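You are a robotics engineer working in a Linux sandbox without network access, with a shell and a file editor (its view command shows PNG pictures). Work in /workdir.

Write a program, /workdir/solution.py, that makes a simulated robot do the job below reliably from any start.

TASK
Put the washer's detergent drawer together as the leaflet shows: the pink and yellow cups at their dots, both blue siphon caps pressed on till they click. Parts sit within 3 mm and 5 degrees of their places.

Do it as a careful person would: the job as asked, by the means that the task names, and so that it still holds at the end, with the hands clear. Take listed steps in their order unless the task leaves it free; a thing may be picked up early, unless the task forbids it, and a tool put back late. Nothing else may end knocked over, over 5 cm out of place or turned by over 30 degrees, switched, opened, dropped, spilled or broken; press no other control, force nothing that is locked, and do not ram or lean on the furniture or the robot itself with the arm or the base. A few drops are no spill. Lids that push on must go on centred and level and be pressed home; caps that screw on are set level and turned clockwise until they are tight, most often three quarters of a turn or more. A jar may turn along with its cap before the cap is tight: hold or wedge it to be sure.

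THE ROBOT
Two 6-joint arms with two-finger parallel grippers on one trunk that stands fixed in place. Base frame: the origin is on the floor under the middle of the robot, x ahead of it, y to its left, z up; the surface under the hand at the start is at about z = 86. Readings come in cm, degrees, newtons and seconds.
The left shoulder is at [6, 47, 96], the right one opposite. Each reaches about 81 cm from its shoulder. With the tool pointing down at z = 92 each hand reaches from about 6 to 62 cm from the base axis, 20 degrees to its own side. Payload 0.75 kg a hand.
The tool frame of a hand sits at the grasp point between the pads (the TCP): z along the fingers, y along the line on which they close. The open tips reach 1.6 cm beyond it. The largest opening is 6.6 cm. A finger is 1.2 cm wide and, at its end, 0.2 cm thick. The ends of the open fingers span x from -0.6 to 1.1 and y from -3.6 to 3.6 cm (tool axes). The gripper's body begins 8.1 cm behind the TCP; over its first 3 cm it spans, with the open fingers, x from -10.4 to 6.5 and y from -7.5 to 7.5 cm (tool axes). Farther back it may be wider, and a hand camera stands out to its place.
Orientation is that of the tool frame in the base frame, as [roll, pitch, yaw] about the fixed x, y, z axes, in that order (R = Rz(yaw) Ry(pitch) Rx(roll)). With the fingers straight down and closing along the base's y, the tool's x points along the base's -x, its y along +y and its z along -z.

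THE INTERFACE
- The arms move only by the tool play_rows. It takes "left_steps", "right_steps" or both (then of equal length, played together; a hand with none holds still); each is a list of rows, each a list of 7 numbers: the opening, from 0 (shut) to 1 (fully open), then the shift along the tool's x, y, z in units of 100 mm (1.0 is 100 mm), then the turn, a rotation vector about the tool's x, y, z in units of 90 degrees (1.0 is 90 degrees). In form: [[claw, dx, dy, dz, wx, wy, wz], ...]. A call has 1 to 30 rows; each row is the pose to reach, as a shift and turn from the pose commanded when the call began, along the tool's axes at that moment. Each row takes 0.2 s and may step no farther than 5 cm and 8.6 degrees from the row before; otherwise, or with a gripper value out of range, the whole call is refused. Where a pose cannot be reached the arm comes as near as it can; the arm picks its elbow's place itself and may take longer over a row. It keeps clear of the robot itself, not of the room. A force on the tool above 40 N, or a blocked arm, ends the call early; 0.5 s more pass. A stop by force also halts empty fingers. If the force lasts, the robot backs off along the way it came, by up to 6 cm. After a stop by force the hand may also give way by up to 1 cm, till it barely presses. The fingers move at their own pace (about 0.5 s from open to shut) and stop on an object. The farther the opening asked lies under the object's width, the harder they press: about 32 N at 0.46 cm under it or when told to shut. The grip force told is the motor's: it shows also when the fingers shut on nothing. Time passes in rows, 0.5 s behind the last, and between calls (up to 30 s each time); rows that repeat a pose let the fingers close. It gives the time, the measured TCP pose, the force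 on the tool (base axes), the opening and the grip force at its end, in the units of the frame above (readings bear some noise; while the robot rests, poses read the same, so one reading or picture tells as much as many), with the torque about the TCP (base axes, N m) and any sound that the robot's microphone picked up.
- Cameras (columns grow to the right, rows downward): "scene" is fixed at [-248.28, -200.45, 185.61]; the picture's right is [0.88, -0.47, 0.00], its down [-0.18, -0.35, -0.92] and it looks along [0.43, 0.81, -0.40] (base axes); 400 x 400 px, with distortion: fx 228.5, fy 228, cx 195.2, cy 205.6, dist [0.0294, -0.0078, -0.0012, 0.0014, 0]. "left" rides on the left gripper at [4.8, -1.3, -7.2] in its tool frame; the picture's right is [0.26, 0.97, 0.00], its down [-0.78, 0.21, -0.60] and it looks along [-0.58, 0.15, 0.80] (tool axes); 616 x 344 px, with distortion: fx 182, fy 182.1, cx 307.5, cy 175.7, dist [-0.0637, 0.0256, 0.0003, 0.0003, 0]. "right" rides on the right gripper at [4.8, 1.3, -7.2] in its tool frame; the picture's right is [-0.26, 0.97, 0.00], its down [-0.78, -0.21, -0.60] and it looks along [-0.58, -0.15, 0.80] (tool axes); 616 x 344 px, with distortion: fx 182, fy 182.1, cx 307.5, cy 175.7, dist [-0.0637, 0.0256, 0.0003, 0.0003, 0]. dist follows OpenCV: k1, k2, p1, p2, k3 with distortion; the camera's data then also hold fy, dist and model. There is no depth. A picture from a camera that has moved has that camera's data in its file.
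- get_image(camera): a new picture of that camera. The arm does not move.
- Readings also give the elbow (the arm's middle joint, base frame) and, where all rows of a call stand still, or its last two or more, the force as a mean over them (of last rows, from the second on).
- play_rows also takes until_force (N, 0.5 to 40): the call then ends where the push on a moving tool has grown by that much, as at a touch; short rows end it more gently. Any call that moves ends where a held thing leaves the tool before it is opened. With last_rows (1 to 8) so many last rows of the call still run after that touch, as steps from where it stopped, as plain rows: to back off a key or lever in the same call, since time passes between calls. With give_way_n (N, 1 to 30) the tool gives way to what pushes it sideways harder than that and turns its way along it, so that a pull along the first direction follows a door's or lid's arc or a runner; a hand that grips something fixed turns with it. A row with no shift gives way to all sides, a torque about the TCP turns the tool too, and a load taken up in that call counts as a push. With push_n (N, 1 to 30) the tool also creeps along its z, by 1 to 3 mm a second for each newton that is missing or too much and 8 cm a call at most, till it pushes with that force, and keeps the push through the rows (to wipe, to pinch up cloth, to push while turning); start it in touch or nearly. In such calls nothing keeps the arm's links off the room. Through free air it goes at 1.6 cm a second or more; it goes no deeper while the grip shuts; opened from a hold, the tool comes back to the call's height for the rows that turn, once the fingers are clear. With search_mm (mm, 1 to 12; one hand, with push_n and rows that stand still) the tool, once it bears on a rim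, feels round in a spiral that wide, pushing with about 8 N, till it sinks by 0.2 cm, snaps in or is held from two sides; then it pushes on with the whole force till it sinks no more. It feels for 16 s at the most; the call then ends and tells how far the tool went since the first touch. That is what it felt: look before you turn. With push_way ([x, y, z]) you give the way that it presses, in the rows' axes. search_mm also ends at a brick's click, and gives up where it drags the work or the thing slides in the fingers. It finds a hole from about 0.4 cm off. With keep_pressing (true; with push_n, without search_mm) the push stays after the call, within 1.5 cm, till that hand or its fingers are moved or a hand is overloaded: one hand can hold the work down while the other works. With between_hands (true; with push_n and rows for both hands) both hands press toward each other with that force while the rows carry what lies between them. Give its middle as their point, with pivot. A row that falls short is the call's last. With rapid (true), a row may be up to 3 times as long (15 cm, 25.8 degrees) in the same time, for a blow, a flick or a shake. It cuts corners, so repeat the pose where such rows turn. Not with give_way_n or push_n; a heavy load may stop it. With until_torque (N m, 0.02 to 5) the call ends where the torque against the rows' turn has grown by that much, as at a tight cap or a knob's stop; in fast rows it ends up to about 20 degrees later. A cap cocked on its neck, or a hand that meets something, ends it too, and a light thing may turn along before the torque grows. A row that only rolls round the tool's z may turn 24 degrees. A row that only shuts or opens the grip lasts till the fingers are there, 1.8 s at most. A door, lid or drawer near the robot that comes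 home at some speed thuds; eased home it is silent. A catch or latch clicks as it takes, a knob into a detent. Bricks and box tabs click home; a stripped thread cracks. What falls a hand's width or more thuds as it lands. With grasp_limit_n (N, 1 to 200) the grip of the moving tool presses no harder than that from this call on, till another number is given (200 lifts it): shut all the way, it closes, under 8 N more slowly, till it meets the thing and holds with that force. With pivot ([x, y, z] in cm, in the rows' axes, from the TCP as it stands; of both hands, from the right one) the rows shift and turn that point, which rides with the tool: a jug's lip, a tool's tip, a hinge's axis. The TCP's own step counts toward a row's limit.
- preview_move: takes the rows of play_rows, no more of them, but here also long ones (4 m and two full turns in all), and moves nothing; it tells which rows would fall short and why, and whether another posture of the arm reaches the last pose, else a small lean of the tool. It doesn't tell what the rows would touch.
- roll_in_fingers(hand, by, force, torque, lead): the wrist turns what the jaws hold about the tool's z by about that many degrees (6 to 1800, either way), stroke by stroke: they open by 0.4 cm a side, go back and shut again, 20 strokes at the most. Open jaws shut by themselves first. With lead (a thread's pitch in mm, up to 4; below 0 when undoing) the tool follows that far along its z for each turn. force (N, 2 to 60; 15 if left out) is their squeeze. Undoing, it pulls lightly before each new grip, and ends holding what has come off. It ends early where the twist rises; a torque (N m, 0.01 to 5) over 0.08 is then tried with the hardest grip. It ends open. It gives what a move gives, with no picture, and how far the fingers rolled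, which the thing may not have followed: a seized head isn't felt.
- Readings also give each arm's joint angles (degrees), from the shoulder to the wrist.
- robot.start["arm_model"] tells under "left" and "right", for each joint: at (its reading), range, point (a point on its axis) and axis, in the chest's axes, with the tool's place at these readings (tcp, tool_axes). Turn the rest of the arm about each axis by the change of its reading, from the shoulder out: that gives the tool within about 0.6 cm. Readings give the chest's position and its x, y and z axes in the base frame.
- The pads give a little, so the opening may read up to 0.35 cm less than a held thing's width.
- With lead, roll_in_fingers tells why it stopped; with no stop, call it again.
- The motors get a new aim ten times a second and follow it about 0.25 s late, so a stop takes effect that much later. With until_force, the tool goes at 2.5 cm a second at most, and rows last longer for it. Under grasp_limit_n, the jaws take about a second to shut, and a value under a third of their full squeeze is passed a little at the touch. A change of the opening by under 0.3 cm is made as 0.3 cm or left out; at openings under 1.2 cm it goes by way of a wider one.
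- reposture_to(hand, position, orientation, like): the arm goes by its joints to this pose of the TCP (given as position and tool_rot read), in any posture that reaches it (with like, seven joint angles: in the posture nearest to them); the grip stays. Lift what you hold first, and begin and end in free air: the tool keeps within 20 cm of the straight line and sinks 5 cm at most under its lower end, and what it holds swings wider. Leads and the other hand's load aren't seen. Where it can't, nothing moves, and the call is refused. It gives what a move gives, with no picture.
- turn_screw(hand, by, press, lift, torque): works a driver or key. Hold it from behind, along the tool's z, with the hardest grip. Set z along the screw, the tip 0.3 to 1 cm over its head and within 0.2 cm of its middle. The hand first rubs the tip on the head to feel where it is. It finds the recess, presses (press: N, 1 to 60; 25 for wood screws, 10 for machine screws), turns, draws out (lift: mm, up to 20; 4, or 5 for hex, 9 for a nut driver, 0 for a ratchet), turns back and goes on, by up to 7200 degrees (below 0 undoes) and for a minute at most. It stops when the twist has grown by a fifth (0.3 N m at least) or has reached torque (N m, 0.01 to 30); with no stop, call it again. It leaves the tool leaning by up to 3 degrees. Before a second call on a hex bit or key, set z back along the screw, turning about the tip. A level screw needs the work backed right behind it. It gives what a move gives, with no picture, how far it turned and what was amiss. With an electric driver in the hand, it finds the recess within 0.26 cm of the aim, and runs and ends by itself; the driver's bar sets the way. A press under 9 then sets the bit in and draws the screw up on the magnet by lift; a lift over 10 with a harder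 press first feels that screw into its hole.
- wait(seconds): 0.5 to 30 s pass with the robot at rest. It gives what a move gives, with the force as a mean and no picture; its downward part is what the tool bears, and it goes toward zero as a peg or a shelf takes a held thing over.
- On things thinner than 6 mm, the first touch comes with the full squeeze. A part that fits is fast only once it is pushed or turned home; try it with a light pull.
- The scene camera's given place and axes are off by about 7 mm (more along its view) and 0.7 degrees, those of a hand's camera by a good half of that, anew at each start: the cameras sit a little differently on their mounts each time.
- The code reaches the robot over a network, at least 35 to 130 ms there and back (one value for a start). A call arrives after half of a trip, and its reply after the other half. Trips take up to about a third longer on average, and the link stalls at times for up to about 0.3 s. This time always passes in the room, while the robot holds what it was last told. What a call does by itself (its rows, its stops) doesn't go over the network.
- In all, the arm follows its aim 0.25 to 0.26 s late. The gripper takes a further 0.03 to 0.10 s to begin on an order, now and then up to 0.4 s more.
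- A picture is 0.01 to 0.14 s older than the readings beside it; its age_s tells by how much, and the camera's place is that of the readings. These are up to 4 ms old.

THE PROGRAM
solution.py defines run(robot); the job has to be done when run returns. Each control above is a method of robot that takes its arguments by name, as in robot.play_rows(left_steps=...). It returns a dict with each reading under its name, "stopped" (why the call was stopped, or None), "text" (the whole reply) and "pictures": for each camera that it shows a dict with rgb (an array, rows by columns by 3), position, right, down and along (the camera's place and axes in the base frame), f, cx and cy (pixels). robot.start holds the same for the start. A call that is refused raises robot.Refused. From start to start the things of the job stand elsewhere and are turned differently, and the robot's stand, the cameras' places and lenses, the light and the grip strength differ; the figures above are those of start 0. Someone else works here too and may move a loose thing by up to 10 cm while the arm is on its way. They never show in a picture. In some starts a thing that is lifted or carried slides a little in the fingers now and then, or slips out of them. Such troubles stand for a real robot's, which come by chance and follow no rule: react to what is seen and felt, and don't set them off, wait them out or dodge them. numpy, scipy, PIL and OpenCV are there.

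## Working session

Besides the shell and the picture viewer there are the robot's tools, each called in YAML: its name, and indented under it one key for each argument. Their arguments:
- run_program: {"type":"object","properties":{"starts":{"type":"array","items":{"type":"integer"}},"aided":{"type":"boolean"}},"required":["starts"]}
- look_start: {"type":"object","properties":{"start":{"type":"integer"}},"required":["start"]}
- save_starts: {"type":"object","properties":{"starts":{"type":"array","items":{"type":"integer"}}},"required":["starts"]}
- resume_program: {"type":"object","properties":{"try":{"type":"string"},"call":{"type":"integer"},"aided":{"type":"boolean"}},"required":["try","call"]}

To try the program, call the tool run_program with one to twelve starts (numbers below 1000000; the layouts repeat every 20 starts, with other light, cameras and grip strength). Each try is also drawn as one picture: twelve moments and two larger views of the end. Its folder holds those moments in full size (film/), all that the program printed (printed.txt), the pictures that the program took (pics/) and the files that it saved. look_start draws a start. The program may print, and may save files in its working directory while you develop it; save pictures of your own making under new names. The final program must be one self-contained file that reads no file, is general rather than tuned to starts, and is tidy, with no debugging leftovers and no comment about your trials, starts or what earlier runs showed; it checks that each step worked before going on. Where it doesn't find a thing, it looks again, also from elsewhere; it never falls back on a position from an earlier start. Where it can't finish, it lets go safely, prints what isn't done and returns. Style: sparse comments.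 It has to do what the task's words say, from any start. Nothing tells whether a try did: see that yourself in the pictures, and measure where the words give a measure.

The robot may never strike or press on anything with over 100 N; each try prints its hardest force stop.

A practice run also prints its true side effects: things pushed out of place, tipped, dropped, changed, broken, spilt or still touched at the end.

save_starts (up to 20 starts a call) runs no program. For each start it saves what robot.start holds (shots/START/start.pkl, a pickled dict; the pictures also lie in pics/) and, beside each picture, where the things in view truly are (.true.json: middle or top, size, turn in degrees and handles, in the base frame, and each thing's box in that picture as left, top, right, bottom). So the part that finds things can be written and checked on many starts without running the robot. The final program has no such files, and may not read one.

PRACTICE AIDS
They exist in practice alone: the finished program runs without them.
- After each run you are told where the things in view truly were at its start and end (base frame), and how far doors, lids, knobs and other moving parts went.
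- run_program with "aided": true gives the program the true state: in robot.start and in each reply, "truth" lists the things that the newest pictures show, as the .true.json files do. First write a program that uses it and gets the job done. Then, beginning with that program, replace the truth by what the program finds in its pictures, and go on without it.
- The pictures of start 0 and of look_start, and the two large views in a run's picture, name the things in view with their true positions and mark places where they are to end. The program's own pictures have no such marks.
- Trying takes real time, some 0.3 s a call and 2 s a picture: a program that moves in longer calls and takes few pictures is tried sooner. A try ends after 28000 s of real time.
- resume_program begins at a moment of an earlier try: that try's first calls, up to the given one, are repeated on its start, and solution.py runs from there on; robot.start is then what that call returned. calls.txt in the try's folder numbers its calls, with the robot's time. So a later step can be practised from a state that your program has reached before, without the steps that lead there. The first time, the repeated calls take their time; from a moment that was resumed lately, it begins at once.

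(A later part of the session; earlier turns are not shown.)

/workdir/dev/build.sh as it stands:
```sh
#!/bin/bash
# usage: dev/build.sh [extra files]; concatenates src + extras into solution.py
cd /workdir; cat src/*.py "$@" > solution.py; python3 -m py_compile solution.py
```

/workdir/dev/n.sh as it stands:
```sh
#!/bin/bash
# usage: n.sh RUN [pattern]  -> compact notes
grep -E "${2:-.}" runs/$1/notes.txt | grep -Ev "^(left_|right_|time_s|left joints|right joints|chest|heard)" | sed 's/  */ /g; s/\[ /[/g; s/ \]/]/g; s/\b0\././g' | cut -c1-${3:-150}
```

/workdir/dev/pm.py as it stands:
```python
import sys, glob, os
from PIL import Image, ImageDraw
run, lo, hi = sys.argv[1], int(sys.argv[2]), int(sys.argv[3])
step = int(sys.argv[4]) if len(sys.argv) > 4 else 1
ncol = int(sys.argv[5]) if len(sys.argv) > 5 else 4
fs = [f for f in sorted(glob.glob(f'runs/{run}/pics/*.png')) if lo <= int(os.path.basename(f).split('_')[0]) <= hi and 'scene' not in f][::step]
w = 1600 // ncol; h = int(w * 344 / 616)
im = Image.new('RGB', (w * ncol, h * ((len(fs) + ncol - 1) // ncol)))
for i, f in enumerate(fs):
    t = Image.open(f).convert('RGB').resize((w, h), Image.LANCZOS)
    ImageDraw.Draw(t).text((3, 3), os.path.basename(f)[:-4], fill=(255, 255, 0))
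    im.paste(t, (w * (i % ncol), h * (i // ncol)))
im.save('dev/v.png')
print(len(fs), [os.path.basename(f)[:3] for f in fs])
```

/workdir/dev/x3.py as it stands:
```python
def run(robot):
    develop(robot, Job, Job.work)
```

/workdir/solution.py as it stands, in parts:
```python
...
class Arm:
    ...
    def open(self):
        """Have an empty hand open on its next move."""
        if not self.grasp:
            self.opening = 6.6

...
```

```bash
cd /workdir && for r in runs/03[345]_start*; do s=${r##*start}; echo "$r L$((s%20)) calls $(wc -l < $r/calls.txt) plans $(grep -c PLAN $r/notes.txt) shell $(grep PLAN $r/notes.txt | awk '{print}' | grep -c ' shell ')"; done; for r in runs/036_start*; do echo $r $(wc -l < $r/calls.txt); done; cat src/i_plan.py
```

```text
runs/033_start86 L6 calls 363 plans 13 shell 2
runs/033_start87 L7 calls 385 plans 11 shell 0
runs/033_start88 L8 calls 361 plans 12 shell 1
runs/033_start89 L9 calls 370 plans 13 shell 2
runs/033_start90 L10 calls 443 plans 16 shell 2
runs/033_start91 L11 calls 591 plans 30 shell 1
runs/033_start92 L12 calls 508 plans 8 shell 0
runs/033_start93 L13 calls 350 plans 13 shell 1
runs/033_start94 L14 calls 432 plans 16 shell 2
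runs/033_start96 L16 calls 314 plans 10 shell 1
runs/034_start100 L0 calls 343 plans 11 shell 1
runs/034_start101 L1 calls 355 plans 12 shell 0
runs/034_start102 L2 calls 366 plans 14 shell 2
runs/034_start103 L3 calls 424 plans 19 shell 1
runs/034_start104 L4 calls 428 plans 15 shell 4
runs/034_start105 L5 calls 444 plans 15 shell 0
runs/034_start106 L6 calls 407 plans 16 shell 3
runs/034_start107 L7 calls 370 plans 11 shell 0
runs/034_start108 L8 calls 358 plans 13 shell 1
runs/034_start97 L17 calls 336 plans 12 shell 2
runs/034_start98 L18 calls 373 plans 12 shell 0
runs/034_start99 L19 calls 472 plans 18 shell 1
runs/035_start109 L9 calls 364 plans 13 shell 2
runs/035_start110 L10 calls 351 plans 12 shell 2
runs/035_start111 L11 calls 396 plans 13 shell 0
runs/035_start112 L12 calls 374 plans 14 shell 2
runs/035_start113 L13 calls 407 plans 14 shell 1
runs/035_start114 L14 calls 382 plans 13 shell 2
runs/035_start115 L15 calls 311 plans 10 shell 1
runs/035_start116 L16 calls 339 plans 11 shell 1
runs/035_start117 L17 calls 344 plans 11 shell 1
runs/035_start118 L18 calls 326 plans 11 shell 0
runs/035_start119 L19 calls 348 plans 12 shell 1
runs/035_start123 L3 calls 381 plans 12 shell 0
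runs/036_start200 362
runs/036_start201 344
runs/036_start202 736
runs/036_start203 668
runs/036_start204 404
runs/036_start205 373
runs/036_start206 394
runs/036_start207 363
runs/036_start208 293
runs/036_start209 385
runs/036_start210 356
runs/036_start211 445


@lru_cache(None)
def hand_points(opening):
    """Points on the fingers and the gripper's body in the tool frame, and the room each needs."""
    fingers = [[x, side * (opening / 2 + y), 1.6 - t] for t in (0, 0.5, 1, 1.5, 2, 2.7, 3.4, 4.2, 5, 6, 7, 8, 9) for side in (-1, 1)
               for x in (-0.07 - 0.35 * t, 0.39, 0.84 + 0.21 * t + 0.8 * (t > 5.5)) for y in (0, min(0.26 + 0.41 * t, 2.8))]
    body = [[x, y, z] for x0, x1, half, z0, z1 in ((-2.6, 2.4, 7.6, -10.1, -7.6), (-10.8, -3, 3, -13.7, -9.7), (3, 6.6, 2, -9.2, -7.1))
            for x in np.linspace(x0, x1, int((x1 - x0) / 1.5) + 2) for y in np.linspace(-half, half, int(half / 0.75) + 2) for z in (z0, z1)]
    return np.array(fingers + body), np.r_[[0.05] * len(fingers), [0.6] * len(body)]


class Field:
    """The bench as far as it is free of clutter: from its front edge out to the line x = back, and round the points P of the parts."""

    def __init__(self, front, back, P):
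        self.front, self.sides, self.ys = front, (P[:, 1].min(), P[:, 1].max() + 5), np.arange(-60, 70, 2)
        self.backs = np.array([P[np.abs(P[:, 1] - y) < 4, 0].max(initial=back) for y in self.ys])

    def beyond(self, P):
        return P[:, 0] - np.interp(P[:, 1], self.ys, self.backs)


class Scene:
    """Obstacles: (kind, pose) pairs, the bench, and the clutter beyond the field."""

    def __init__(self, items, field):
        self.items, self.field = items, field
        self.solids = [(inv(T), apply(T, kind.middle), kind.radius, kind.bulk) for kind, T in items]

    def plus(self, *items):
        return Scene(self.items + list(items), self.field)

    def gaps(self, P, cap=3.0):
        x, z = self.field.beyond(P), P[:, 2] - BENCH
        gap = np.minimum(cap, np.minimum(np.maximum(11 - x, z - 20), np.maximum(2 - x, z - 4.5)))
        for to_local, middle, radius, boxes in self.solids:
            near = np.linalg.norm(P - middle, axis=1) < radius + cap
            if near.any():
                gap[near] = np.minimum(gap[near], gap_to(apply(to_local, P[near]), boxes))
        return gap

    def room(self, chain, q, opening, load=None):
        """Clearance of the fingers and their load, and of the rest of the arm, beyond what they need."""
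        elbow, wrist, T = chain.joints(q)
        points, need = hand_points(round(opening, 1))
        if load is not None:
            points, need = np.vstack([points, load]), np.r_[need, np.zeros(len(load))]
        P = apply(T, points)
        gap = np.minimum(self.gaps(P), P[:, 2] - BENCH - 0.1) - need
        links = np.vstack([wrist + np.linspace(0, 8, 4)[:, None] * T[:3, 2], np.linspace(wrist, elbow, 14)])
        return gap[need < 0.5].min(), min(gap[need > 0.5].min(), self.gaps(links, 7.0).min() - 4.0)


def raised(chain, T, rise):
    """Joint angles for a pose lifted by rise, drawn in toward the shoulder as far as that takes."""
    inward = unit((chain.shoulder - T[:3, 3]) * [1, 1, 0])
    for back in np.arange(0, 30, 1.5):
        q = chain.ik(shift(rise * Z + back * inward) @ T)
        if q is not None and q[2] - chain.crook > 16 and q[4] < chain.limits[4, 1] - 2:
            return q
    return None


def route(arm, goal, scene, load):
    """The shortest of some paths in joint angles that keeps clear of the scene."""
    chain, start = arm.chain, arm.angles()
    ends = [chain.fk(q) for q in (start, goal)]
    near = [min(scene.room(chain, q, arm.span(), load)) - 0.25 for q in (start, goal)]

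    def samples(path):
        return np.vstack([np.linspace(a, b, int(np.abs((b - a) / [2, 2, 2, 4, 4, 8]).max()) + 2) for a, b in zip([start, *path], path)])

    def shortfall(path):
        worst = 0
        for q in samples(path):
            at = chain.fk(q)[:3, 3]
            need = min(2.0, *[gap + 0.2 * np.linalg.norm(at - T[:3, 3]) for gap, T in zip(near, ends)])
            worst = max(worst, need - min(scene.room(chain, q, arm.span(), load)))
            if worst > best[0]:
                break
        return worst

    def roundabout():
        for _ in range(400):
            vias = [raised(chain, shift(RNG.normal(0, RNG.choice([2, 6, 12]), 3) * [1, 1, 0]) @ T, RNG.uniform(0, 16)) for T in ends]
            if best[0] > 0.6 and all(q is not None for q in vias):
                yield [*vias, goal]

    paths, low = [[goal]], min(T[2, 3] for T in ends)
    for height in low + np.array([2.5, 5, 8, 12, 17, 23, 29]):
        a, b = [raised(chain, T, max(0, height - T[2, 3])) for T in ends]
        if a is not None and b is not None:
            between_ends = (a + b) / 2
            paths += [[a, goal], [b, goal], [a, b, goal]] + [[a, between_ends + [0, -lean, lean, 0, 0, 0], b, goal] for lean in (10, 25)]
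    paths.sort(key=lambda path: np.abs(np.diff([start, *path], axis=0) / [2, 2, 2, 4, 4, 8]).max(1).sum())
    best = 3, None
    for path in chain_of(paths, roundabout()):
        worst = shortfall(path)
        if worst < best[0] - 0.05:
            best = worst, path
        if worst <= 0:
            break
    if best[0] > 1.5:
        raise Trouble('no free way for the arm')
    return best[1]


def aimed(yaw, tilt, point):
    return pose(rot(Z, yaw) @ rot(Y, 180 - tilt), point)


def vantages(arm, point, distance, scene, way, load):
    """Postures, easiest first, from which the camera sees a point clear of the fingers; if given, looking along way."""
    ray = unit([-0.22, 0, 1])
    T = np.array([aimed(yaw, tilt, point) for yaw in range(0, 360, 15) for tilt in range(-30, 46, 15)]) @ shift(-arm.lens[:3, 3] - distance * ray)
    wanted, leeway = (unit([0.3, 0, -1]), 25) if way is None else (unit(way), 12)
    q = arm.chain.solve(T)
    cost = arm.chain.strain(q) + (np.degrees(np.arccos(np.clip(T[:, :3, :3] @ ray @ wanted, -1, 1))) / leeway) ** 2
    return ((cost[k], q[k]) for k in np.argsort(cost) if cost[k] < np.inf and min(scene.room(arm.chain, q[k], 6.6, load)) > 2)


@lru_cache(64)
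def variants(kind, options, rolls):
    """For each grasp in every turn and roll: the level tool pose, the rolled one, and what the roll costs."""
    level = np.array([[turn @ g.tool for turn in kind.turns for _ in rolls] for g in options])
    tools = np.array([[turn @ (g.rolled(roll) if roll else g.tool) for turn in kind.turns for roll in rolls] for g in options])
    return level, tools, np.tile(np.abs(rolls) / 4, len(kind.turns)) + [[g.fee] for g in options]


class Holds:
    """The ways in which arms can hold a part at a pose and lift it by rise; cost is by arm, grasp and variant."""

    def __init__(self, arms, kind, T, rise, picking, scene=None, options=None):
        self.grasps = options or kind.grasps
        level, tools, extra = variants(kind, tuple(self.grasps), kind.rolls if picking else (0,))
        self.arms, self.tools, self.slack = arms, T @ tools, NARROW if picking else RELEASE
        self.scene = scene.plus((kind, T)) if scene and picking else scene
        self.low, self.high = [np.array([arm.chain.solve(shift(h * Z) @ self.tools) for arm in arms]) for h in (0, rise)]
        slope, lean = np.abs((T @ level)[..., 2, 1]), np.degrees(np.arccos(np.clip(-self.tools[..., 2, 2], -1, 1)))
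        self.cost = np.array([arm.chain.strain(a) + arm.chain.strain(b) for arm, a, b in zip(arms, self.low, self.high)]) / 2
        fits = (slope < (0.8 if picking and kind.leans else 0.25)) & (lean < np.where(self.tools[..., 2, 0] > 0, 50, 61))
        self.cost += np.where(fits, (lean / 35) ** 2 + np.minimum(60 * slope ** 2, 6) + extra, np.inf)
        self.bound, self.checked = self.cost.min(2), {}

    def check(self, a, g):
        """Raise the bound for an arm and grasp to the cost of its best variant that keeps clear; gives that tool pose."""
        if (a, g) not in self.checked:
            best, chain, opening = (np.inf, None), self.arms[a].chain, self.grasps[g].width + self.slack
            for v in np.argsort(self.cost[a, g]):
                if self.cost[a, g, v] >= best[0]:
                    break
                fingers, body = self.scene.room(chain, self.low[a, g, v], opening)
                cost = self.cost[a, g, v] + 2 * max(0, 1.2 - body) + 2 * max(0, 0.3 - fingers)
                if min(fingers, body) > 0 and cost < best[0] and min(self.scene.room(chain, self.high[a, g, v], opening)) > 0:
                    best = cost, self.tools[g, v]
            self.bound[a, g], self.checked[a, g] = best
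        return self.checked[a, g]


class Held:
    """The one hold of a part that is in a hand already."""

    def __init__(self, arms, kind):
        self.arms, self.grasps, self.scene, self.checked = arms, kind.grasps, None, {}
        self.bound = np.array([[0 if arm.grasp is grasp else np.inf for grasp in self.grasps] for arm in arms])


Way = namedtuple('Way', 'cost arm grasp tools', defaults=[None] * 3)


def best_way(*ends, extra=0):
    """The cheapest arm and grasp that serve all the given holds; those without a scene are not checked for room."""
    while True:
        total = sum(end.bound for end in ends) + extra
        a, g = np.unravel_index(total.argmin(), total.shape)
        if total[a, g] == np.inf:
            return Way(np.inf)
        unchecked = [end for end in ends if end.scene and (a, g) not in end.checked]
        if not unchecked:
            return Way(total[a, g], ends[0].arms[a], ends[0].grasps[g], [end.checked.get((a, g)) for end in ends])
        unchecked[0].check(a, g)
```

```bash
cd /workdir && cp solution.py dev/clean_036.py && dev/build.sh dev/harness.py dev/x3.py && cat > dev/b1.py <<'E'
import glob, numpy as np, os
from PIL import Image
rows=[]
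for d in sorted(glob.glob('runs/03[3456]_*')):
    out=[]
    for side in ('left','right'):
        fs=sorted(glob.glob(f'{d}/pics/*_{side}.png'))[::6]
        v=[(np.asarray(Image.open(f).convert('RGB'))[:150].max(2)>=250).mean() for f in fs]
        w=[(np.asarray(Image.open(f).convert('RGB'))[:150].min(2)>=248).mean() for f in fs]
        out+=[np.median(v),np.median(w)]
    rows.append((max(out[0],out[2]),d,out))
for r in sorted(rows)[::-1][:14]: print(r[1],np.round(r[2],2))
E
python dev/b1.py
```

```text
runs/036_start208 [0.42 0.15 0.01 0.01]
runs/035_start123 [0.   0.   0.28 0.03]
runs/036_start206 [0.05 0.03 0.   0.  ]
runs/034_start101 [0.01 0.   0.03 0.01]
runs/034_start98 [0.   0.   0.03 0.  ]
runs/036_start207 [0.   0.   0.02 0.  ]
runs/033_start96 [0.02 0.01 0.   0.  ]
runs/034_start99 [0.02 0.01 0.   0.  ]
runs/036_start203 [0.02 0.01 0.   0.  ]
runs/035_start114 [0.01 0.   0.01 0.  ]
runs/036_start202 [0.01 0.   0.   0.  ]
runs/034_start107 [0.01 0.   0.   0.  ]
runs/033_start86 [0.01 0.   0.   0.  ]
runs/035_start110 [0.01 0.   0.   0.  ]
```

run_program:
  starts: [208,202,203]
  aided: true

```text
start 208: the program ran to its end; ended at 877 s after 449 calls; force stops 0; side effects: none; picture: runs/037_start208/film.png
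truly, at the start (base frame, cm): detergent drawer shell middle [43.2, 8.5, 88.6], turned -98.0 degrees; softener cup middle [30.6, 21.7, 87.7], turned -113.0 degrees; bleach cup middle [30.8, 11.1, 87.7], turned -93.0 degrees; liquid gate middle [30.1, -16.3, 89.4], turned -82.0 degrees; strainer plate middle [30.7, -20.8, 89.4], turned -82.0 degrees; cup cover middle [46.3, -15.5, 87.2], turned -91.0 degrees; front panel middle [39.1, -13.5, 89.5], turned 1.0 degrees; siphon cap middle [27.5, -3.8, 86.9], turned -17.0 degrees; siphon cap middle [27.4, 1.3, 86.9], turned 79.0 degrees; drying block middle [30.4, -18.5, 86.8], turned -82.0 degrees; detergent drawer leaflet middle [38.9, -48.6, 99.3], turned -93.0 degrees; battery tester middle [57.0, -6.0, 87.9], turned -90.0 degrees; denture middle [58.8, 7.2, 86.7], turned -75.0 degrees; bath thermometer middle [55.0, 25.6, 86.8], turned -90.0 degrees; wet hairbrush middle [56.0, -35.1, 87.6], turned -84.0 degrees; dosing cup middle [64.0, -23.0, 88.0], turned -90.0 degrees
truly, at the end (base frame, cm): detergent drawer shell middle [29.8, 0.5, 88.6], turned 82.0 degrees; softener cup middle [26.2, -5.2, 88.1], turned 82.0 degrees; bleach cup middle [27.2, 1.7, 88.1], turned 82.0 degrees; strainer plate middle [28.2, 10.0, 89.3], turned -98.0 degrees; cup cover middle [26.6, -1.7, 91.7], turned 82.0 degrees; front panel middle [28.2, -11.3, 89.5], turned 82.0 degrees; siphon cap middle [26.2, -5.2, 89.0], turned -85.0 degrees; siphon cap middle [27.2, 1.7, 89.0], turned 78.0 degrees; detergent drawer leaflet middle [38.9, -48.6, 99.3], turned -93.0 degrees; drying block middle [30.6, -18.8, 86.8], turned -83.0 degrees; water jug middle [58.6, 40.2, 94.0], turned -150.0 degrees; bath thermometer middle [55.0, 25.6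, 86.8], turned -90.0 degrees
truly, parts that move: brush head turns from 0 (shut) to 360 (open) degrees: -0 at the start, -0 to -0 on the way, -0 at the end; top middle right bench drawer slides from 0 (shut) to 368 (open) mm: 0 at the start, 0 to 0 on the way, 0 at the end; thermometer button slides from 0 (shut) to 4 (open) mm: -0 at the start, -0 to -0 on the way, -0 at the end; toothbrush button slides from 0 (shut) to 4 (open) mm: -0 at the start, -0 to -0 on the way, -0 at the end; top middle left bench drawer slides from 0 (shut) to 368 (open) mm: 0 at the start, 0 to 0 on the way, 0 at the end; next dose button slides from 0 (shut) to 4 (open) mm: -0 at the start, -0 to -0 on the way, -0 at the end; top right bench drawer slides from 0 (shut) to 368 (open) mm: 0 at the start, 0 to 0 on the way, 0 at the end
All parts are fitted.

start 202: the program ran to its end; ended at 736 s after 438 calls; force stops 0; side effects: none; picture: runs/037_start202/film.png
truly, at the start (base frame, cm): detergent drawer shell middle [52.3, 13.3, 88.6], turned -91.0 degrees; softener cup middle [39.0, 27.0, 87.7], turned 128.0 degrees; bleach cup middle [39.0, 10.5, 87.7], turned -90.0 degrees; liquid gate middle [39.2, -9.7, 89.4], turned -85.0 degrees; strainer plate middle [39.6, -14.2, 89.4], turned -85.0 degrees; cup cover middle [56.6, -8.8, 87.2], turned -89.0 degrees; siphon cap middle [35.5, 1.9, 86.9], turned -120.0 degrees; siphon cap middle [40.7, 1.0, 86.9], turned -128.0 degrees; detergent drawer leaflet middle [48.4, -43.7, 99.3], turned -90.0 degrees; drying block middle [39.4, -12.0, 86.8], turned -85.0 degrees
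truly, at the end (base frame, cm): detergent drawer shell middle [46.1, 13.4, 88.6], turned -8.0 degrees; softener cup middle [40.4, 17.1, 88.1], turned 172.0 degrees; bleach cup middle [47.4, 16.0, 88.1], turned -8.0 degrees; liquid gate middle [44.1, 10.6, 89.4], turned -8.0 degrees; strainer plate middle [55.7, 14.8, 89.3], turned -8.0 degrees; cup cover middle [44.0, 16.6, 91.7], turned -8.0 degrees; front panel middle [34.5, 15.1, 89.5], turned -8.0 degrees; siphon cap middle [40.4, 17.1, 89.0], turned -53.0 degrees; siphon cap middle [47.4, 16.0, 89.0], turned -48.0 degrees; detergent drawer leaflet middle [48.4, -43.7, 99.3], turned -90.0 degrees; drying block middle [39.4, -11.8, 86.8], turned -84.0 degrees
truly, parts that move: top middle right bench drawer slides from 0 (shut) to 368 (open) mm: 0 at the start, 0 to 0 on the way, 0 at the end; toothbrush button slides from 0 (shut) to 4 (open) mm: -0 at the start, -0 to -0 on the way, -0 at the end; top middle left bench drawer slides from 0 (shut) to 368 (open) mm: 0 at the start, 0 to 0 on the way, 0 at the end; brush head turns from 0 (shut) to 360 (open) degrees: -0 at the start, -0 to -0 on the way, -0 at the end; thermometer button slides from 0 (shut) to 4 (open) mm: -0 at the start, -0 to -0 on the way, -0 at the end; top right bench drawer slides from 0 (shut) to 368 (open) mm: 0 at the start, 0 to 0 on the way, 0 at the end
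All parts are fitted.

start 203: the program ran to its end; ended at 952 s after 539 calls; force stops 0; side effects: power brush tipped; power brush was pushed out of place; tester was pushed out of place; denture was pushed out of place; denture bath was pushed out of place; picture: runs/037_start203/film.png
truly, at the start (base frame, cm): detergent drawer shell middle [43.2, 16.2, 88.6], turned -101.0 degrees; softener cup middle [27.5, 30.0, 87.7], turned 29.0 degrees; bleach cup middle [28.9, 19.0, 87.7], turned 61.0 degrees; liquid gate middle [31.5, -12.1, 89.4], turned -104.0 degrees; strainer plate middle [30.4, -16.6, 89.4], turned -104.0 degrees; cup cover middle [44.4, -12.0, 87.2], turned -91.0 degrees; front panel middle [37.9, -5.1, 89.5], turned 1.0 degrees; siphon cap middle [27.3, 4.0, 86.9], turned -110.0 degrees; siphon cap middle [28.7, -4.8, 86.9], turned 147.0 degrees; drying block middle [30.9, -14.4, 86.8], turned -104.0 degrees; bath thermometer middle [55.0, 30.6, 86.8], turned -90.0 degrees; denture middle [58.8, 12.2, 86.7], turned -75.0 degrees; battery tester middle [57.0, -1.0, 87.9], turned -90.0 degrees; top middle right bench drawer middle [44.0, 8.4, 71.1], slid to 0.0 (shut 0.0, open 36.8); detergent drawer leaflet middle [39.4, -43.3, 99.3], turned -91.0 degrees; electric toothbrush middle [70.0, 20.0, 97.2], turned -90.0 degrees
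truly, at the end (base frame, cm): detergent drawer shell middle [58.9, 20.2, 89.5], turned -8.0 degrees; cup cover middle [56.6, 22.8, 93.0], turned 172.0 degrees; front panel middle [46.0, 35.6, 87.2], turned 80.0 degrees; detergent drawer leaflet middle [39.4, -43.3, 99.3], turned -91.0 degrees; drying block middle [30.9, -14.2, 86.8], turned -103.0 degrees; water jug middle [58.6, 45.2, 94.0], turned -150.0 degrees; bath thermometer middle [55.1, 32.1, 86.8], turned -94.0 degrees
truly, parts that move: top middle right bench drawer slides from 0 (shut) to 368 (open) mm: 0 at the start, 0 to 0 on the way, 0 at the end; thermometer button slides from 0 (shut) to 4 (open) mm: -0 at the start, -0 to 4 on the way, 4 at the end; brush head turns from 0 (shut) to 360 (open) degrees: -0 at the start, -0 to -0 on the way, -0 at the end; top middle left bench drawer slides from 0 (shut) to 368 (open) mm: 0 at the start, 0 to 0 on the way, 0 at the end; toothbrush button slides from 0 (shut) to 4 (open) mm: -0 at the start, -0 to 0.6 on the way, 0.6 at the end; top right bench drawer slides from 0 (shut) to 368 (open) mm: 0 at the start, 0 to 0 on the way, 0 at the end; humidifier dial turns from 0 (shut) to 90 (open) degrees: 0 at the start, 0 to 0 on the way, 0 at the end; cleaner start button slides from 0 (shut) to 4 (open) mm: -0 at the start, -0 to -0 on the way, -0 at the end
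Not done: panel. Last trouble: no way to handle the panel.
```

```bash
cd /workdir && dev/n.sh 037_start203 "PLAN|TROUBLE|REPLY|FIELD|SHIFTED|RECAL|TWIN|SITS|LOCATE|REVIEW|LINK" 170 | tail -75
```

```text
[15] LINK cover .65 2.35
[19] FIELD 21.42 49.22 49.22 21.92
[21] PLAN pink pink .43 left 0 4.60 None
[49] SITS pink .50 [-.02 .07 .06 .82 -.12 -.34] .50
[49] PLAN yellow yellow .44 left 0 4.60 None
[75] SITS yellow .50 [.04 .06 .02 .7 .29 .05] .50
[77] PLAN cap 1 cap 1 3.69 right 50 1.90 [30.93 1.89]
[96] PLAN cap 1 cap 1 .01 left 0 1.90 None
[126] SITS cap 1 .75 [.12 -. .2 -.83 -.9 .18] .74
[132] REPLY None ['heard: snap']
[138] SITS cap 1 .73 [-.01 .05 .03 .8 .08 .01] .72
[140] PLAN cap 2 cap 2 4.22 right -55 1.90 [27.35 2.7]
[158] PLAN cap 2 cap 2 .01 left 0 1.90 None
[189] SITS cap 2 .73 [.11 .02 .21 -.33 .06 .38] .67
[196] REPLY None ['heard: snap']
[202] SITS cap 2 .79 [-.02 .03 .02 .76 -.12 .02] .78
[202] PLAN cover cover .18 right 0 1.40 [28.78 .67]
[219] PLAN cover cover .13 left 0 1.40 None
[250] SITS cover .60 [-.02 .02 -.06 .31 -.9 .09] .60
[250] PLAN gate gate 3.60 left 30 2.80 None
[281] SITS gate .79 [.22 -.06 -.09 .21 -.46 .07] .71
[281] PLAN strainer strainer 5.22 right 35 2.80 None
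[323] SITS strainer .54 [.06 .13 -.11 1.18 1.02 .41] .54
[323] PLAN panel panel 3.33 left 25 1.40 None
[345] REPLY stopped in row 5 (left hand): the force on the tool changed by as much as was asked; the commanded pose now lies on the row's line, as far along as the tool g
[366] REPLY None ['heard: click']
[383] TROUBLE a pose is out of reach
[383] PLAN panel panel .93 left 30 1.40 [38.18 29.44]
[385] REPLY None ['heard: click, click']
[393] PLAN panel panel .05 left 5 1.40 None
[406] TROUBLE the shell is not where it was
[409] LOCATE shell 0 .00
[412] LOCATE shell 1 .00
[415] LOCATE shell 2 .00
[417] LOCATE shell 3 .00
[419] LOCATE shell 4 .00
[421] LOCATE shell 5 .00
[424] LOCATE shell 6 .00
[426] LOCATE shell 7 .00
[428] LOCATE shell 8 .00
[428] TROUBLE the shell cannot be found
[430] LOCATE shell 0 .40
[432] LOCATE shell 1 .43
[435] LOCATE shell 2 .38
[437] LOCATE shell 3 .38
[439] LOCATE shell 4 .33
[441] LOCATE shell 5 .33
[444] LOCATE shell 6 .33
[446] LOCATE shell 7 .33
[448] LOCATE shell 8 .33
[448] TROUBLE the shell cannot be found
[448] PLAN panel panel .02 left 5 1.40 [26.33 37.36]
[456] PLAN panel panel .20 left -10 1.40 [44.46 36.01]
[479] LOCATE panel 0 .59
[479] PLAN panel panel .28 left -10 1.40 [45.15 35.79]
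[495] PLAN panel panel .20 left -10 1.40 [46.21 36.76]
[513] PLAN panel panel .20 left -10 1.40 [44.38 34.49]
[531] TROUBLE the panel is not where it was
[534] LOCATE panel 0 .68
[534] TROUBLE no way to handle the panel
[534] TROUBLE no way to handle the panel
[534] TROUBLE no way to handle the panel
[534] TROUBLE no way to handle the panel
[534] TROUBLE no way to handle the panel
[536] LOCATE panel 0 .72
[536] TROUBLE no way to handle the panel
[536] TROUBLE no way to handle the panel
[536] TROUBLE no way to handle the panel
[536] TROUBLE no way to handle the panel
[536] TROUBLE no way to handle the panel
[536] TROUBLE no way to handle the panel
[536] TROUBLE no way to handle the panel
[536] TROUBLE no way to handle the panel
[538] LOCATE panel 0 .68
[538] TROUBLE no way to handle the panel
```

```bash
cd /workdir && cat dev/moved.py dev/mv.py dev/last.py dev/ana.py; cat src/h_arm.py
```

```text
# usage: moved.py RUN... -> when things truly moved (needs aided logs)
exec(open('dev/ana.py').read())
for run in sys.argv[1:]:
    L=load(run); last={}
    for e in pics(L):
        t=e['truth']; t=t['things'] if isinstance(t,dict) else t
        held=[n for n,d in pickle.loads(e['pre'])['things'].items() if d['carrier'] and d['carrier'][0]=='arm'] if e['pre'] else []
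        for o in t or []:
            n=o['name']; c=np.array(o['centre'])
            if n in KIND and 'siphon' not in n and 'cap' not in n:
                if n in last and np.linalg.norm(c-last[n][1])>0.8 and not any(KINDS[h] is KIND[n][1] for h in held+last[n][2]): print(run,n,f"[{last[n][0]}]",last[n][1],'->',f"[{e['n']}]",c,e['tag'][-30:],held)
                last[n]=(e['n'],c,held)
# usage: mv.py RUN lo hi -> moves with joint angles
exec(open('dev/ana.py').read())
L=load(sys.argv[1]); lo,hi=map(int,sys.argv[2:4])
for e in L:
    if e['k']=='move' and lo<=e['n']<=hi:
        kw=e['kw']; s='left' if 'left_steps' in kw or kw.get('hand')=='left' else 'right'; r=e['reply']
        print(e['n'],e['tag'][-32:],s[0],len(kw.get(s+'_steps',[])),np.round(r[s+'_position'],1),np.round(np.array(r[s+'_joint angles'])[[0,1,3,4,5,6]]).astype(int),'w',r[s+'_width'],r['stopped'] or '',r.get('heard') or '')
# usage: last.py RUN [n ...]  -> sheet of pictures with overlays (default: last 4)
exec(open('dev/ana.py').read())
L=load(sys.argv[1]); P=pics(L)
args=[a for a in sys.argv[2:] if a.lstrip('-').isdigit()]; flags=[a for a in sys.argv[2:] if a not in args]
sel=[e for e in P if str(e['n']) in args] or P[-4:]
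ims=[]
for e in sel:
    J,arm=after(L,e); A=before(e)[1]; v=A.picture(); arm.q=A.q; arm.reading=A.reading
    sc=2.2 if 'z' in flags else 1.3
    im=big(v,sc) if 'raw' in flags else draw(J,arm,v,sc)
    if "z" in flags: im=crop(im,np.array([308,165])*sc,*((520,400) if "s" in flags else (800,520)))
    ims.append(im)
sheet(ims,(3 if "s" in flags else 2) if len(ims)>1 else 1,labels=[f"{e['n']} {e['tag'][-40:]}" for e in sel])
exec(open('dev/lay.py').read())
exec(compile(open('dev/harness.py').read(),'harness','exec'))
CLS=globals().get('Job',Crew)
class Fake:
    class Refused(Exception): pass
    def get_image(s,camera): return {'pictures':{camera:s.pic}}
def load(run):
    run=run if os.path.isdir(run) else glob.glob(f'runs/{run}')[0]
    return pickle.load(open(run+'/log.pkl','rb'))
def pics(L): return [e for e in L if e['k']=='pic']
def decode(e):
    p=dict(e['pic']); p['rgb']=cv2.imdecode(np.frombuffer(p['rgb'],np.uint8),1); return p
def before(e):
    "world just before picture e; arm.picture() gives it"
    r=Fake(); r.pic=decode(e); J=restore(e['pre'],r,CLS); return J,J.arms[e['side']=='right']
def after(L,e):
    "world as the program had it after picture e, put back to the arm's pose of e"
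    k=[i for i,x in enumerate(L) if x is e][0]
    nxt=next(x.get('post') or x.get('pre') or x.get('state') for x in L[k:] if (x is not e and x['k'] in('pic','mark')) or x.get('post'))
    r=Fake(); r.pic=decode(e); J=restore(nxt,r,CLS); return J,J.arms[e['side']=='right']
def truths(t):
    t=t['things'] if isinstance(t,dict) else t
    return [(KIND[o['name']][1],true_pose(o),o) for o in t or [] if o['name'] in KIND]
def errs(J,tr):
    out=''
    for n,t in J.things.items():
        n=n[:3]+n[-1]*(t.kind is CAP)
        if t.base is None: out+=f' {n} -'; continue
        c=[T for k,T,*_ in tr if k is t.kind]
        if t.kind is CAP: e=min([np.linalg.norm(t.middle()-apply(T,CAP.middle)) for T in c] or [-1])
        else: e=min([apart(t.kind,t.pose(),T) for T in c] or [-1])
        out+=f' {n} {t.score:.2f}/{e:.1f}'
    return out
def draw(J,arm,v,sc=1.3,r=0,only=None):
    im=big(v,sc)
    for t in J.known():
        if only is None or t.name in only: dots(im,Sighting(v,t.kind.shape,inv(arm.camera())@t.pose(),J.screens(arm,t,near=True)).uv,sc,(0,0,255),r)
    return im
def alltruth(L):
    d={}
    for e in pics(L):
        for k,T,o in truths(e['truth']): d[(o['name'],tuple(o['centre']))]=(k,T,o)
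    return list(d.values())


class Arm:
    """One arm: where it truly is, and moves that allow for the sag and friction of its joints."""
    PLAY = np.array([0.12, 0.2, 0.25, 0.5, 0.3, 0.3])
    GIVE = np.array([0.18, 0.18, 0.165, 0.36, 0.36, 0])  # degrees per N m

    def __init__(self, robot, side, belief):
        start = robot.start
        self.robot, self.side, self.belief = robot, side, belief
        self.chain = Chain(start['arm_model'][side], start['chest position'])
        self.offsets = belief.slot(spread(*[1.6] * 6))
        self.play = belief.slot(spread(*self.PLAY))
        self.mount = belief.slot(spread(0.3, 0.3, 0.5, 0.3, 0.3, 0.3))
        self.read(start)
        self.lens = inv(self.reading) @ self.camera_of(start['pictures'][side])
        self.opening, self.lag, self.travelled = min(self.width, 6.6), np.zeros((2, 6)), 0
        self.command, self.grasp, self.clicks, self.wood = None, None, 0, []
        self.calibrate(View(start['pictures'][side]))

    def calibrate(self, view):
        """Find how the camera sits on its mount from the outline of the fingers."""
        def model():
            return inv(self.eye())
        found = fit(view, Fingers(self.width), *self.belief.expect(model, self.mount))
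        if found and found[3] > 0.3:
            self.belief.absorb(model, self.mount, *found[:3])

    @staticmethod
    def camera_of(picture):
        u, _, v = np.linalg.svd(np.array([picture['right'], picture['down'], picture['along']]).T)
        return pose(u @ v, picture['position'])

    def read(self, reply):
        self.reply, self.width = reply, reply[self.side + '_width']
        turn = Rotation.from_euler('xyz', reply[self.side + '_tool_rot'], degrees=True)
        self.reading = pose(turn.as_matrix(), reply[self.side + '_position'])
        self.q = np.array(reply[self.side + '_joint angles'])[Chain.USED]
        self.refine()

    def refine(self):
        exact = self.chain.ik(self.reading)
        if exact is not None and np.abs(exact - self.q).max() < 8:
            self.q = exact

    def bias(self):
        return self.belief.x[self.offsets] + self.belief.x[self.play]

    def angles(self):
        return self.q + self.bias()

    def pose(self):
        return self.chain.fk(self.angles())

    def slots(self):
        return np.r_[self.offsets, self.play]

    def eye(self):
        return self.lens @ exp6(self.belief.x[self.mount])

    def camera(self):
        return self.pose() @ self.eye()

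    def softness(self, q):
        """Sag and friction of each joint in degrees."""
        elbow, wrist, _ = self.chain.joints(q)
        inner, outer = [np.hypot(*(p - self.chain.shoulder)[:2]) for p in (elbow, wrist)]
        return np.array([0, 0.0235 * outer, 0.02 * (outer - inner), 0, 0, 0]), np.array([0.25, 0.0135 * outer, 0.35, 0.16, 0.18, 0.25])

    def anchor(self):
        """Give the arm an absolute order, so that its commanded pose is known again."""
        for rise in (0.3, 1.5, 4):
            T = shift(rise * Z) @ self.reading
            q = self.chain.ik(T)
            try:
                if q is not None:
                    self.read(self.robot.reposture_to(
                        hand=self.side, position=T[:3, 3].tolist(), like=self.reply[self.side + '_joint angles'],
                        orientation=Rotation.from_matrix(T[:3, :3]).as_euler('xyz', degrees=True).tolist()))
                    self.command = q
                    return
            except self.robot.Refused:
                pass
        self.command = self.q - self.softness(self.q)[0]

    def send(self, commands, **options):
        """Play commanded joint angles, in rows and calls of lawful size; tells whether they ran to the end."""
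        steps = [self.command]
        for q in commands:
            d = log6(inv(self.chain.fk(steps[-1])) @ self.chain.fk(q))
            steps += list(np.linspace(steps[-1], q, int(max(np.linalg.norm(d[:3]) / 4, np.linalg.norm(d[3:]) / 6.5)) + 2)[1:])
        for k in range(1, len(steps), 24):
            origin, before, self.command = inv(self.chain.fk(steps[k - 1])), self.q, None
            rows = [[self.opening / 6.6, *(log6(origin @ self.chain.fk(q)) / [10, 10, 10, 90, 90, 90]).tolist()] for q in steps[k:k + 24]]
            try:
                self.read(self.robot.play_rows(**{self.side + '_steps': rows}, **options))
            except self.robot.Refused:
                note('REFUSED')
                return False
            self.clicks += 'snap' in str(self.reply.get('heard'))
            self.travelled += np.abs(self.q - before).sum()
            if self.reply['stopped']:
                return False
        self.command = steps[-1]
        return True

    def follow(self, path, stride=3.2, hold=0, free=True, **options):
        """Go through the true joint angles in path, by at most stride (cm) a row."""
        if self.command is None:
            self.anchor()
        here, commands = self.q, []
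        sag, friction = self.softness(here)
        way = np.clip((self.command - here + sag + self.lag.mean(0)) / np.maximum(friction - (self.lag[1] - self.lag[0]) / 2, 0.05), -1, 1)
        for goal in np.array(path) - self.bias():
            probes = [self.chain.fk(here + (goal - here) * f) for f in np.linspace(0, 1, 7)]
            steps = np.array([log6(inv(a) @ b) for a, b in zip(probes, probes[1:])])
            rows = 6 * max(np.linalg.norm(steps[:, :3], axis=1).max() / stride, np.linalg.norm(steps[:, 3:], axis=1).max() / min(5.5, 4 * stride))
            rows = max(1, int(np.ceil(rows)))
            for k in range(1, rows + 1):
                q = here + (goal - here) * k / rows
                sag, friction = self.softness(q)
                way = np.clip(way + (goal - here) / rows / 0.06, -1, 1)
                commands.append(q - sag + friction * way - (self.lag[0] * (1 - way) + self.lag[1] * (1 + way)) / 2)
            here = goal
        if not self.send(commands + commands[-1:] * hold, **options):
            return False
        miss = self.q - here
        note('J', self.side, stride, free, np.r_[miss, way, way, self.lag.ravel(), here].round(3).tolist())
        if free:
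            side = (way > 0).astype(int), np.arange(6)
            learnt = (0.3 if stride > 1 else 0.6) * np.clip(miss, -0.5, 0.5) * (np.abs(way) == 1)
            self.lag[side] = np.clip(self.lag[side] + learnt, -0.8, 0.8)
        if np.abs(miss).max() > 4:
            self.command = None
        return True

    def line(self, *poses, stride=1.0, hold=1, **options):
        """Move the tool in straight lines through true poses."""
        path, here = [], self.pose()
        for T in poses:
            d = log6(inv(here) @ T)
            n = max(1, int(np.ceil(max(np.linalg.norm(d[:3]) / stride, np.linalg.norm(d[3:]) / 4) * 1.1)))
            path += [self.chain.ik(between(here, T, k / n)) for k in range(1, n + 1)]
            here = T
        if any(q is None for q in path) or np.abs(np.diff([self.angles(), *path], axis=0)).max() > 60:
            raise Trouble('a pose is out of reach')
        return self.follow(path, stride, hold, **options)

    def bear_down(self):
        """Press straight down, harder and harder, till something clicks: the orders lie beyond the joints by as much as these give."""
        start, clicks = self.command, self.clicks
        levers = np.degrees([(self.chain.fk(self.q + d) - self.chain.fk(self.q))[2, 3] for d in np.eye(6)]) / 100
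        for force in (20, 27, 33, 39, 45, 51, 57):
            goal = start - self.GIVE * levers * force
            if not self.send([*np.linspace(self.command, goal, 8)[1:], goal, goal]):
                return
            note('pressed', force, self.reading[:3, 3], np.array(self.reply[self.side + '_wrist_force']), self.clicks - clicks)
            if self.clicks > clicks or np.linalg.norm(self.reply[self.side + '_wrist_force']) > 34.5:
                break
        self.send(np.linspace(self.command, start, 5)[1:])

    def fingers(self, opening, **options):
        if self.command is None:
            self.anchor()
        self.opening = min(opening, 6.6)
        return self.send([self.command] * 2, **options)

    def open(self):
        """Have an empty hand open on its next move."""
        if not self.grasp:
            self.opening = 6.6

    def empty(self):
        return self.width < self.grasp.width - min(0.6, 0.7 * self.grasp.width) or 'left the tool' in str(self.reply['stopped'])

    def span(self):
        return self.grasp.width if self.grasp else self.opening

    def picture(self):
        picture = self.robot.get_image(camera=self.side)['pictures'][self.side]
        self.reading = self.camera_of(picture) @ inv(self.lens)
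        self.refine()
        keep = np.exp(-0.01 - self.travelled / 60)
        self.belief.fade(self.play, keep, (1 - keep ** 2) * spread(*self.PLAY))
        self.travelled = 0
        view = View(picture)
        view.cover([apply(inv(self.eye()), hull) for hull in Fingers(self.width).hulls])
        self.wood += view.bench_colour(self.camera())
        view.balance(np.percentile(self.wood or [WOOD], 70, axis=0).tolist())
        return view


class Trouble(Exception):
    """A step went wrong; the hand may still hold its part."""


class Lost(Trouble):
    """A part is not where it was thought to be."""
```

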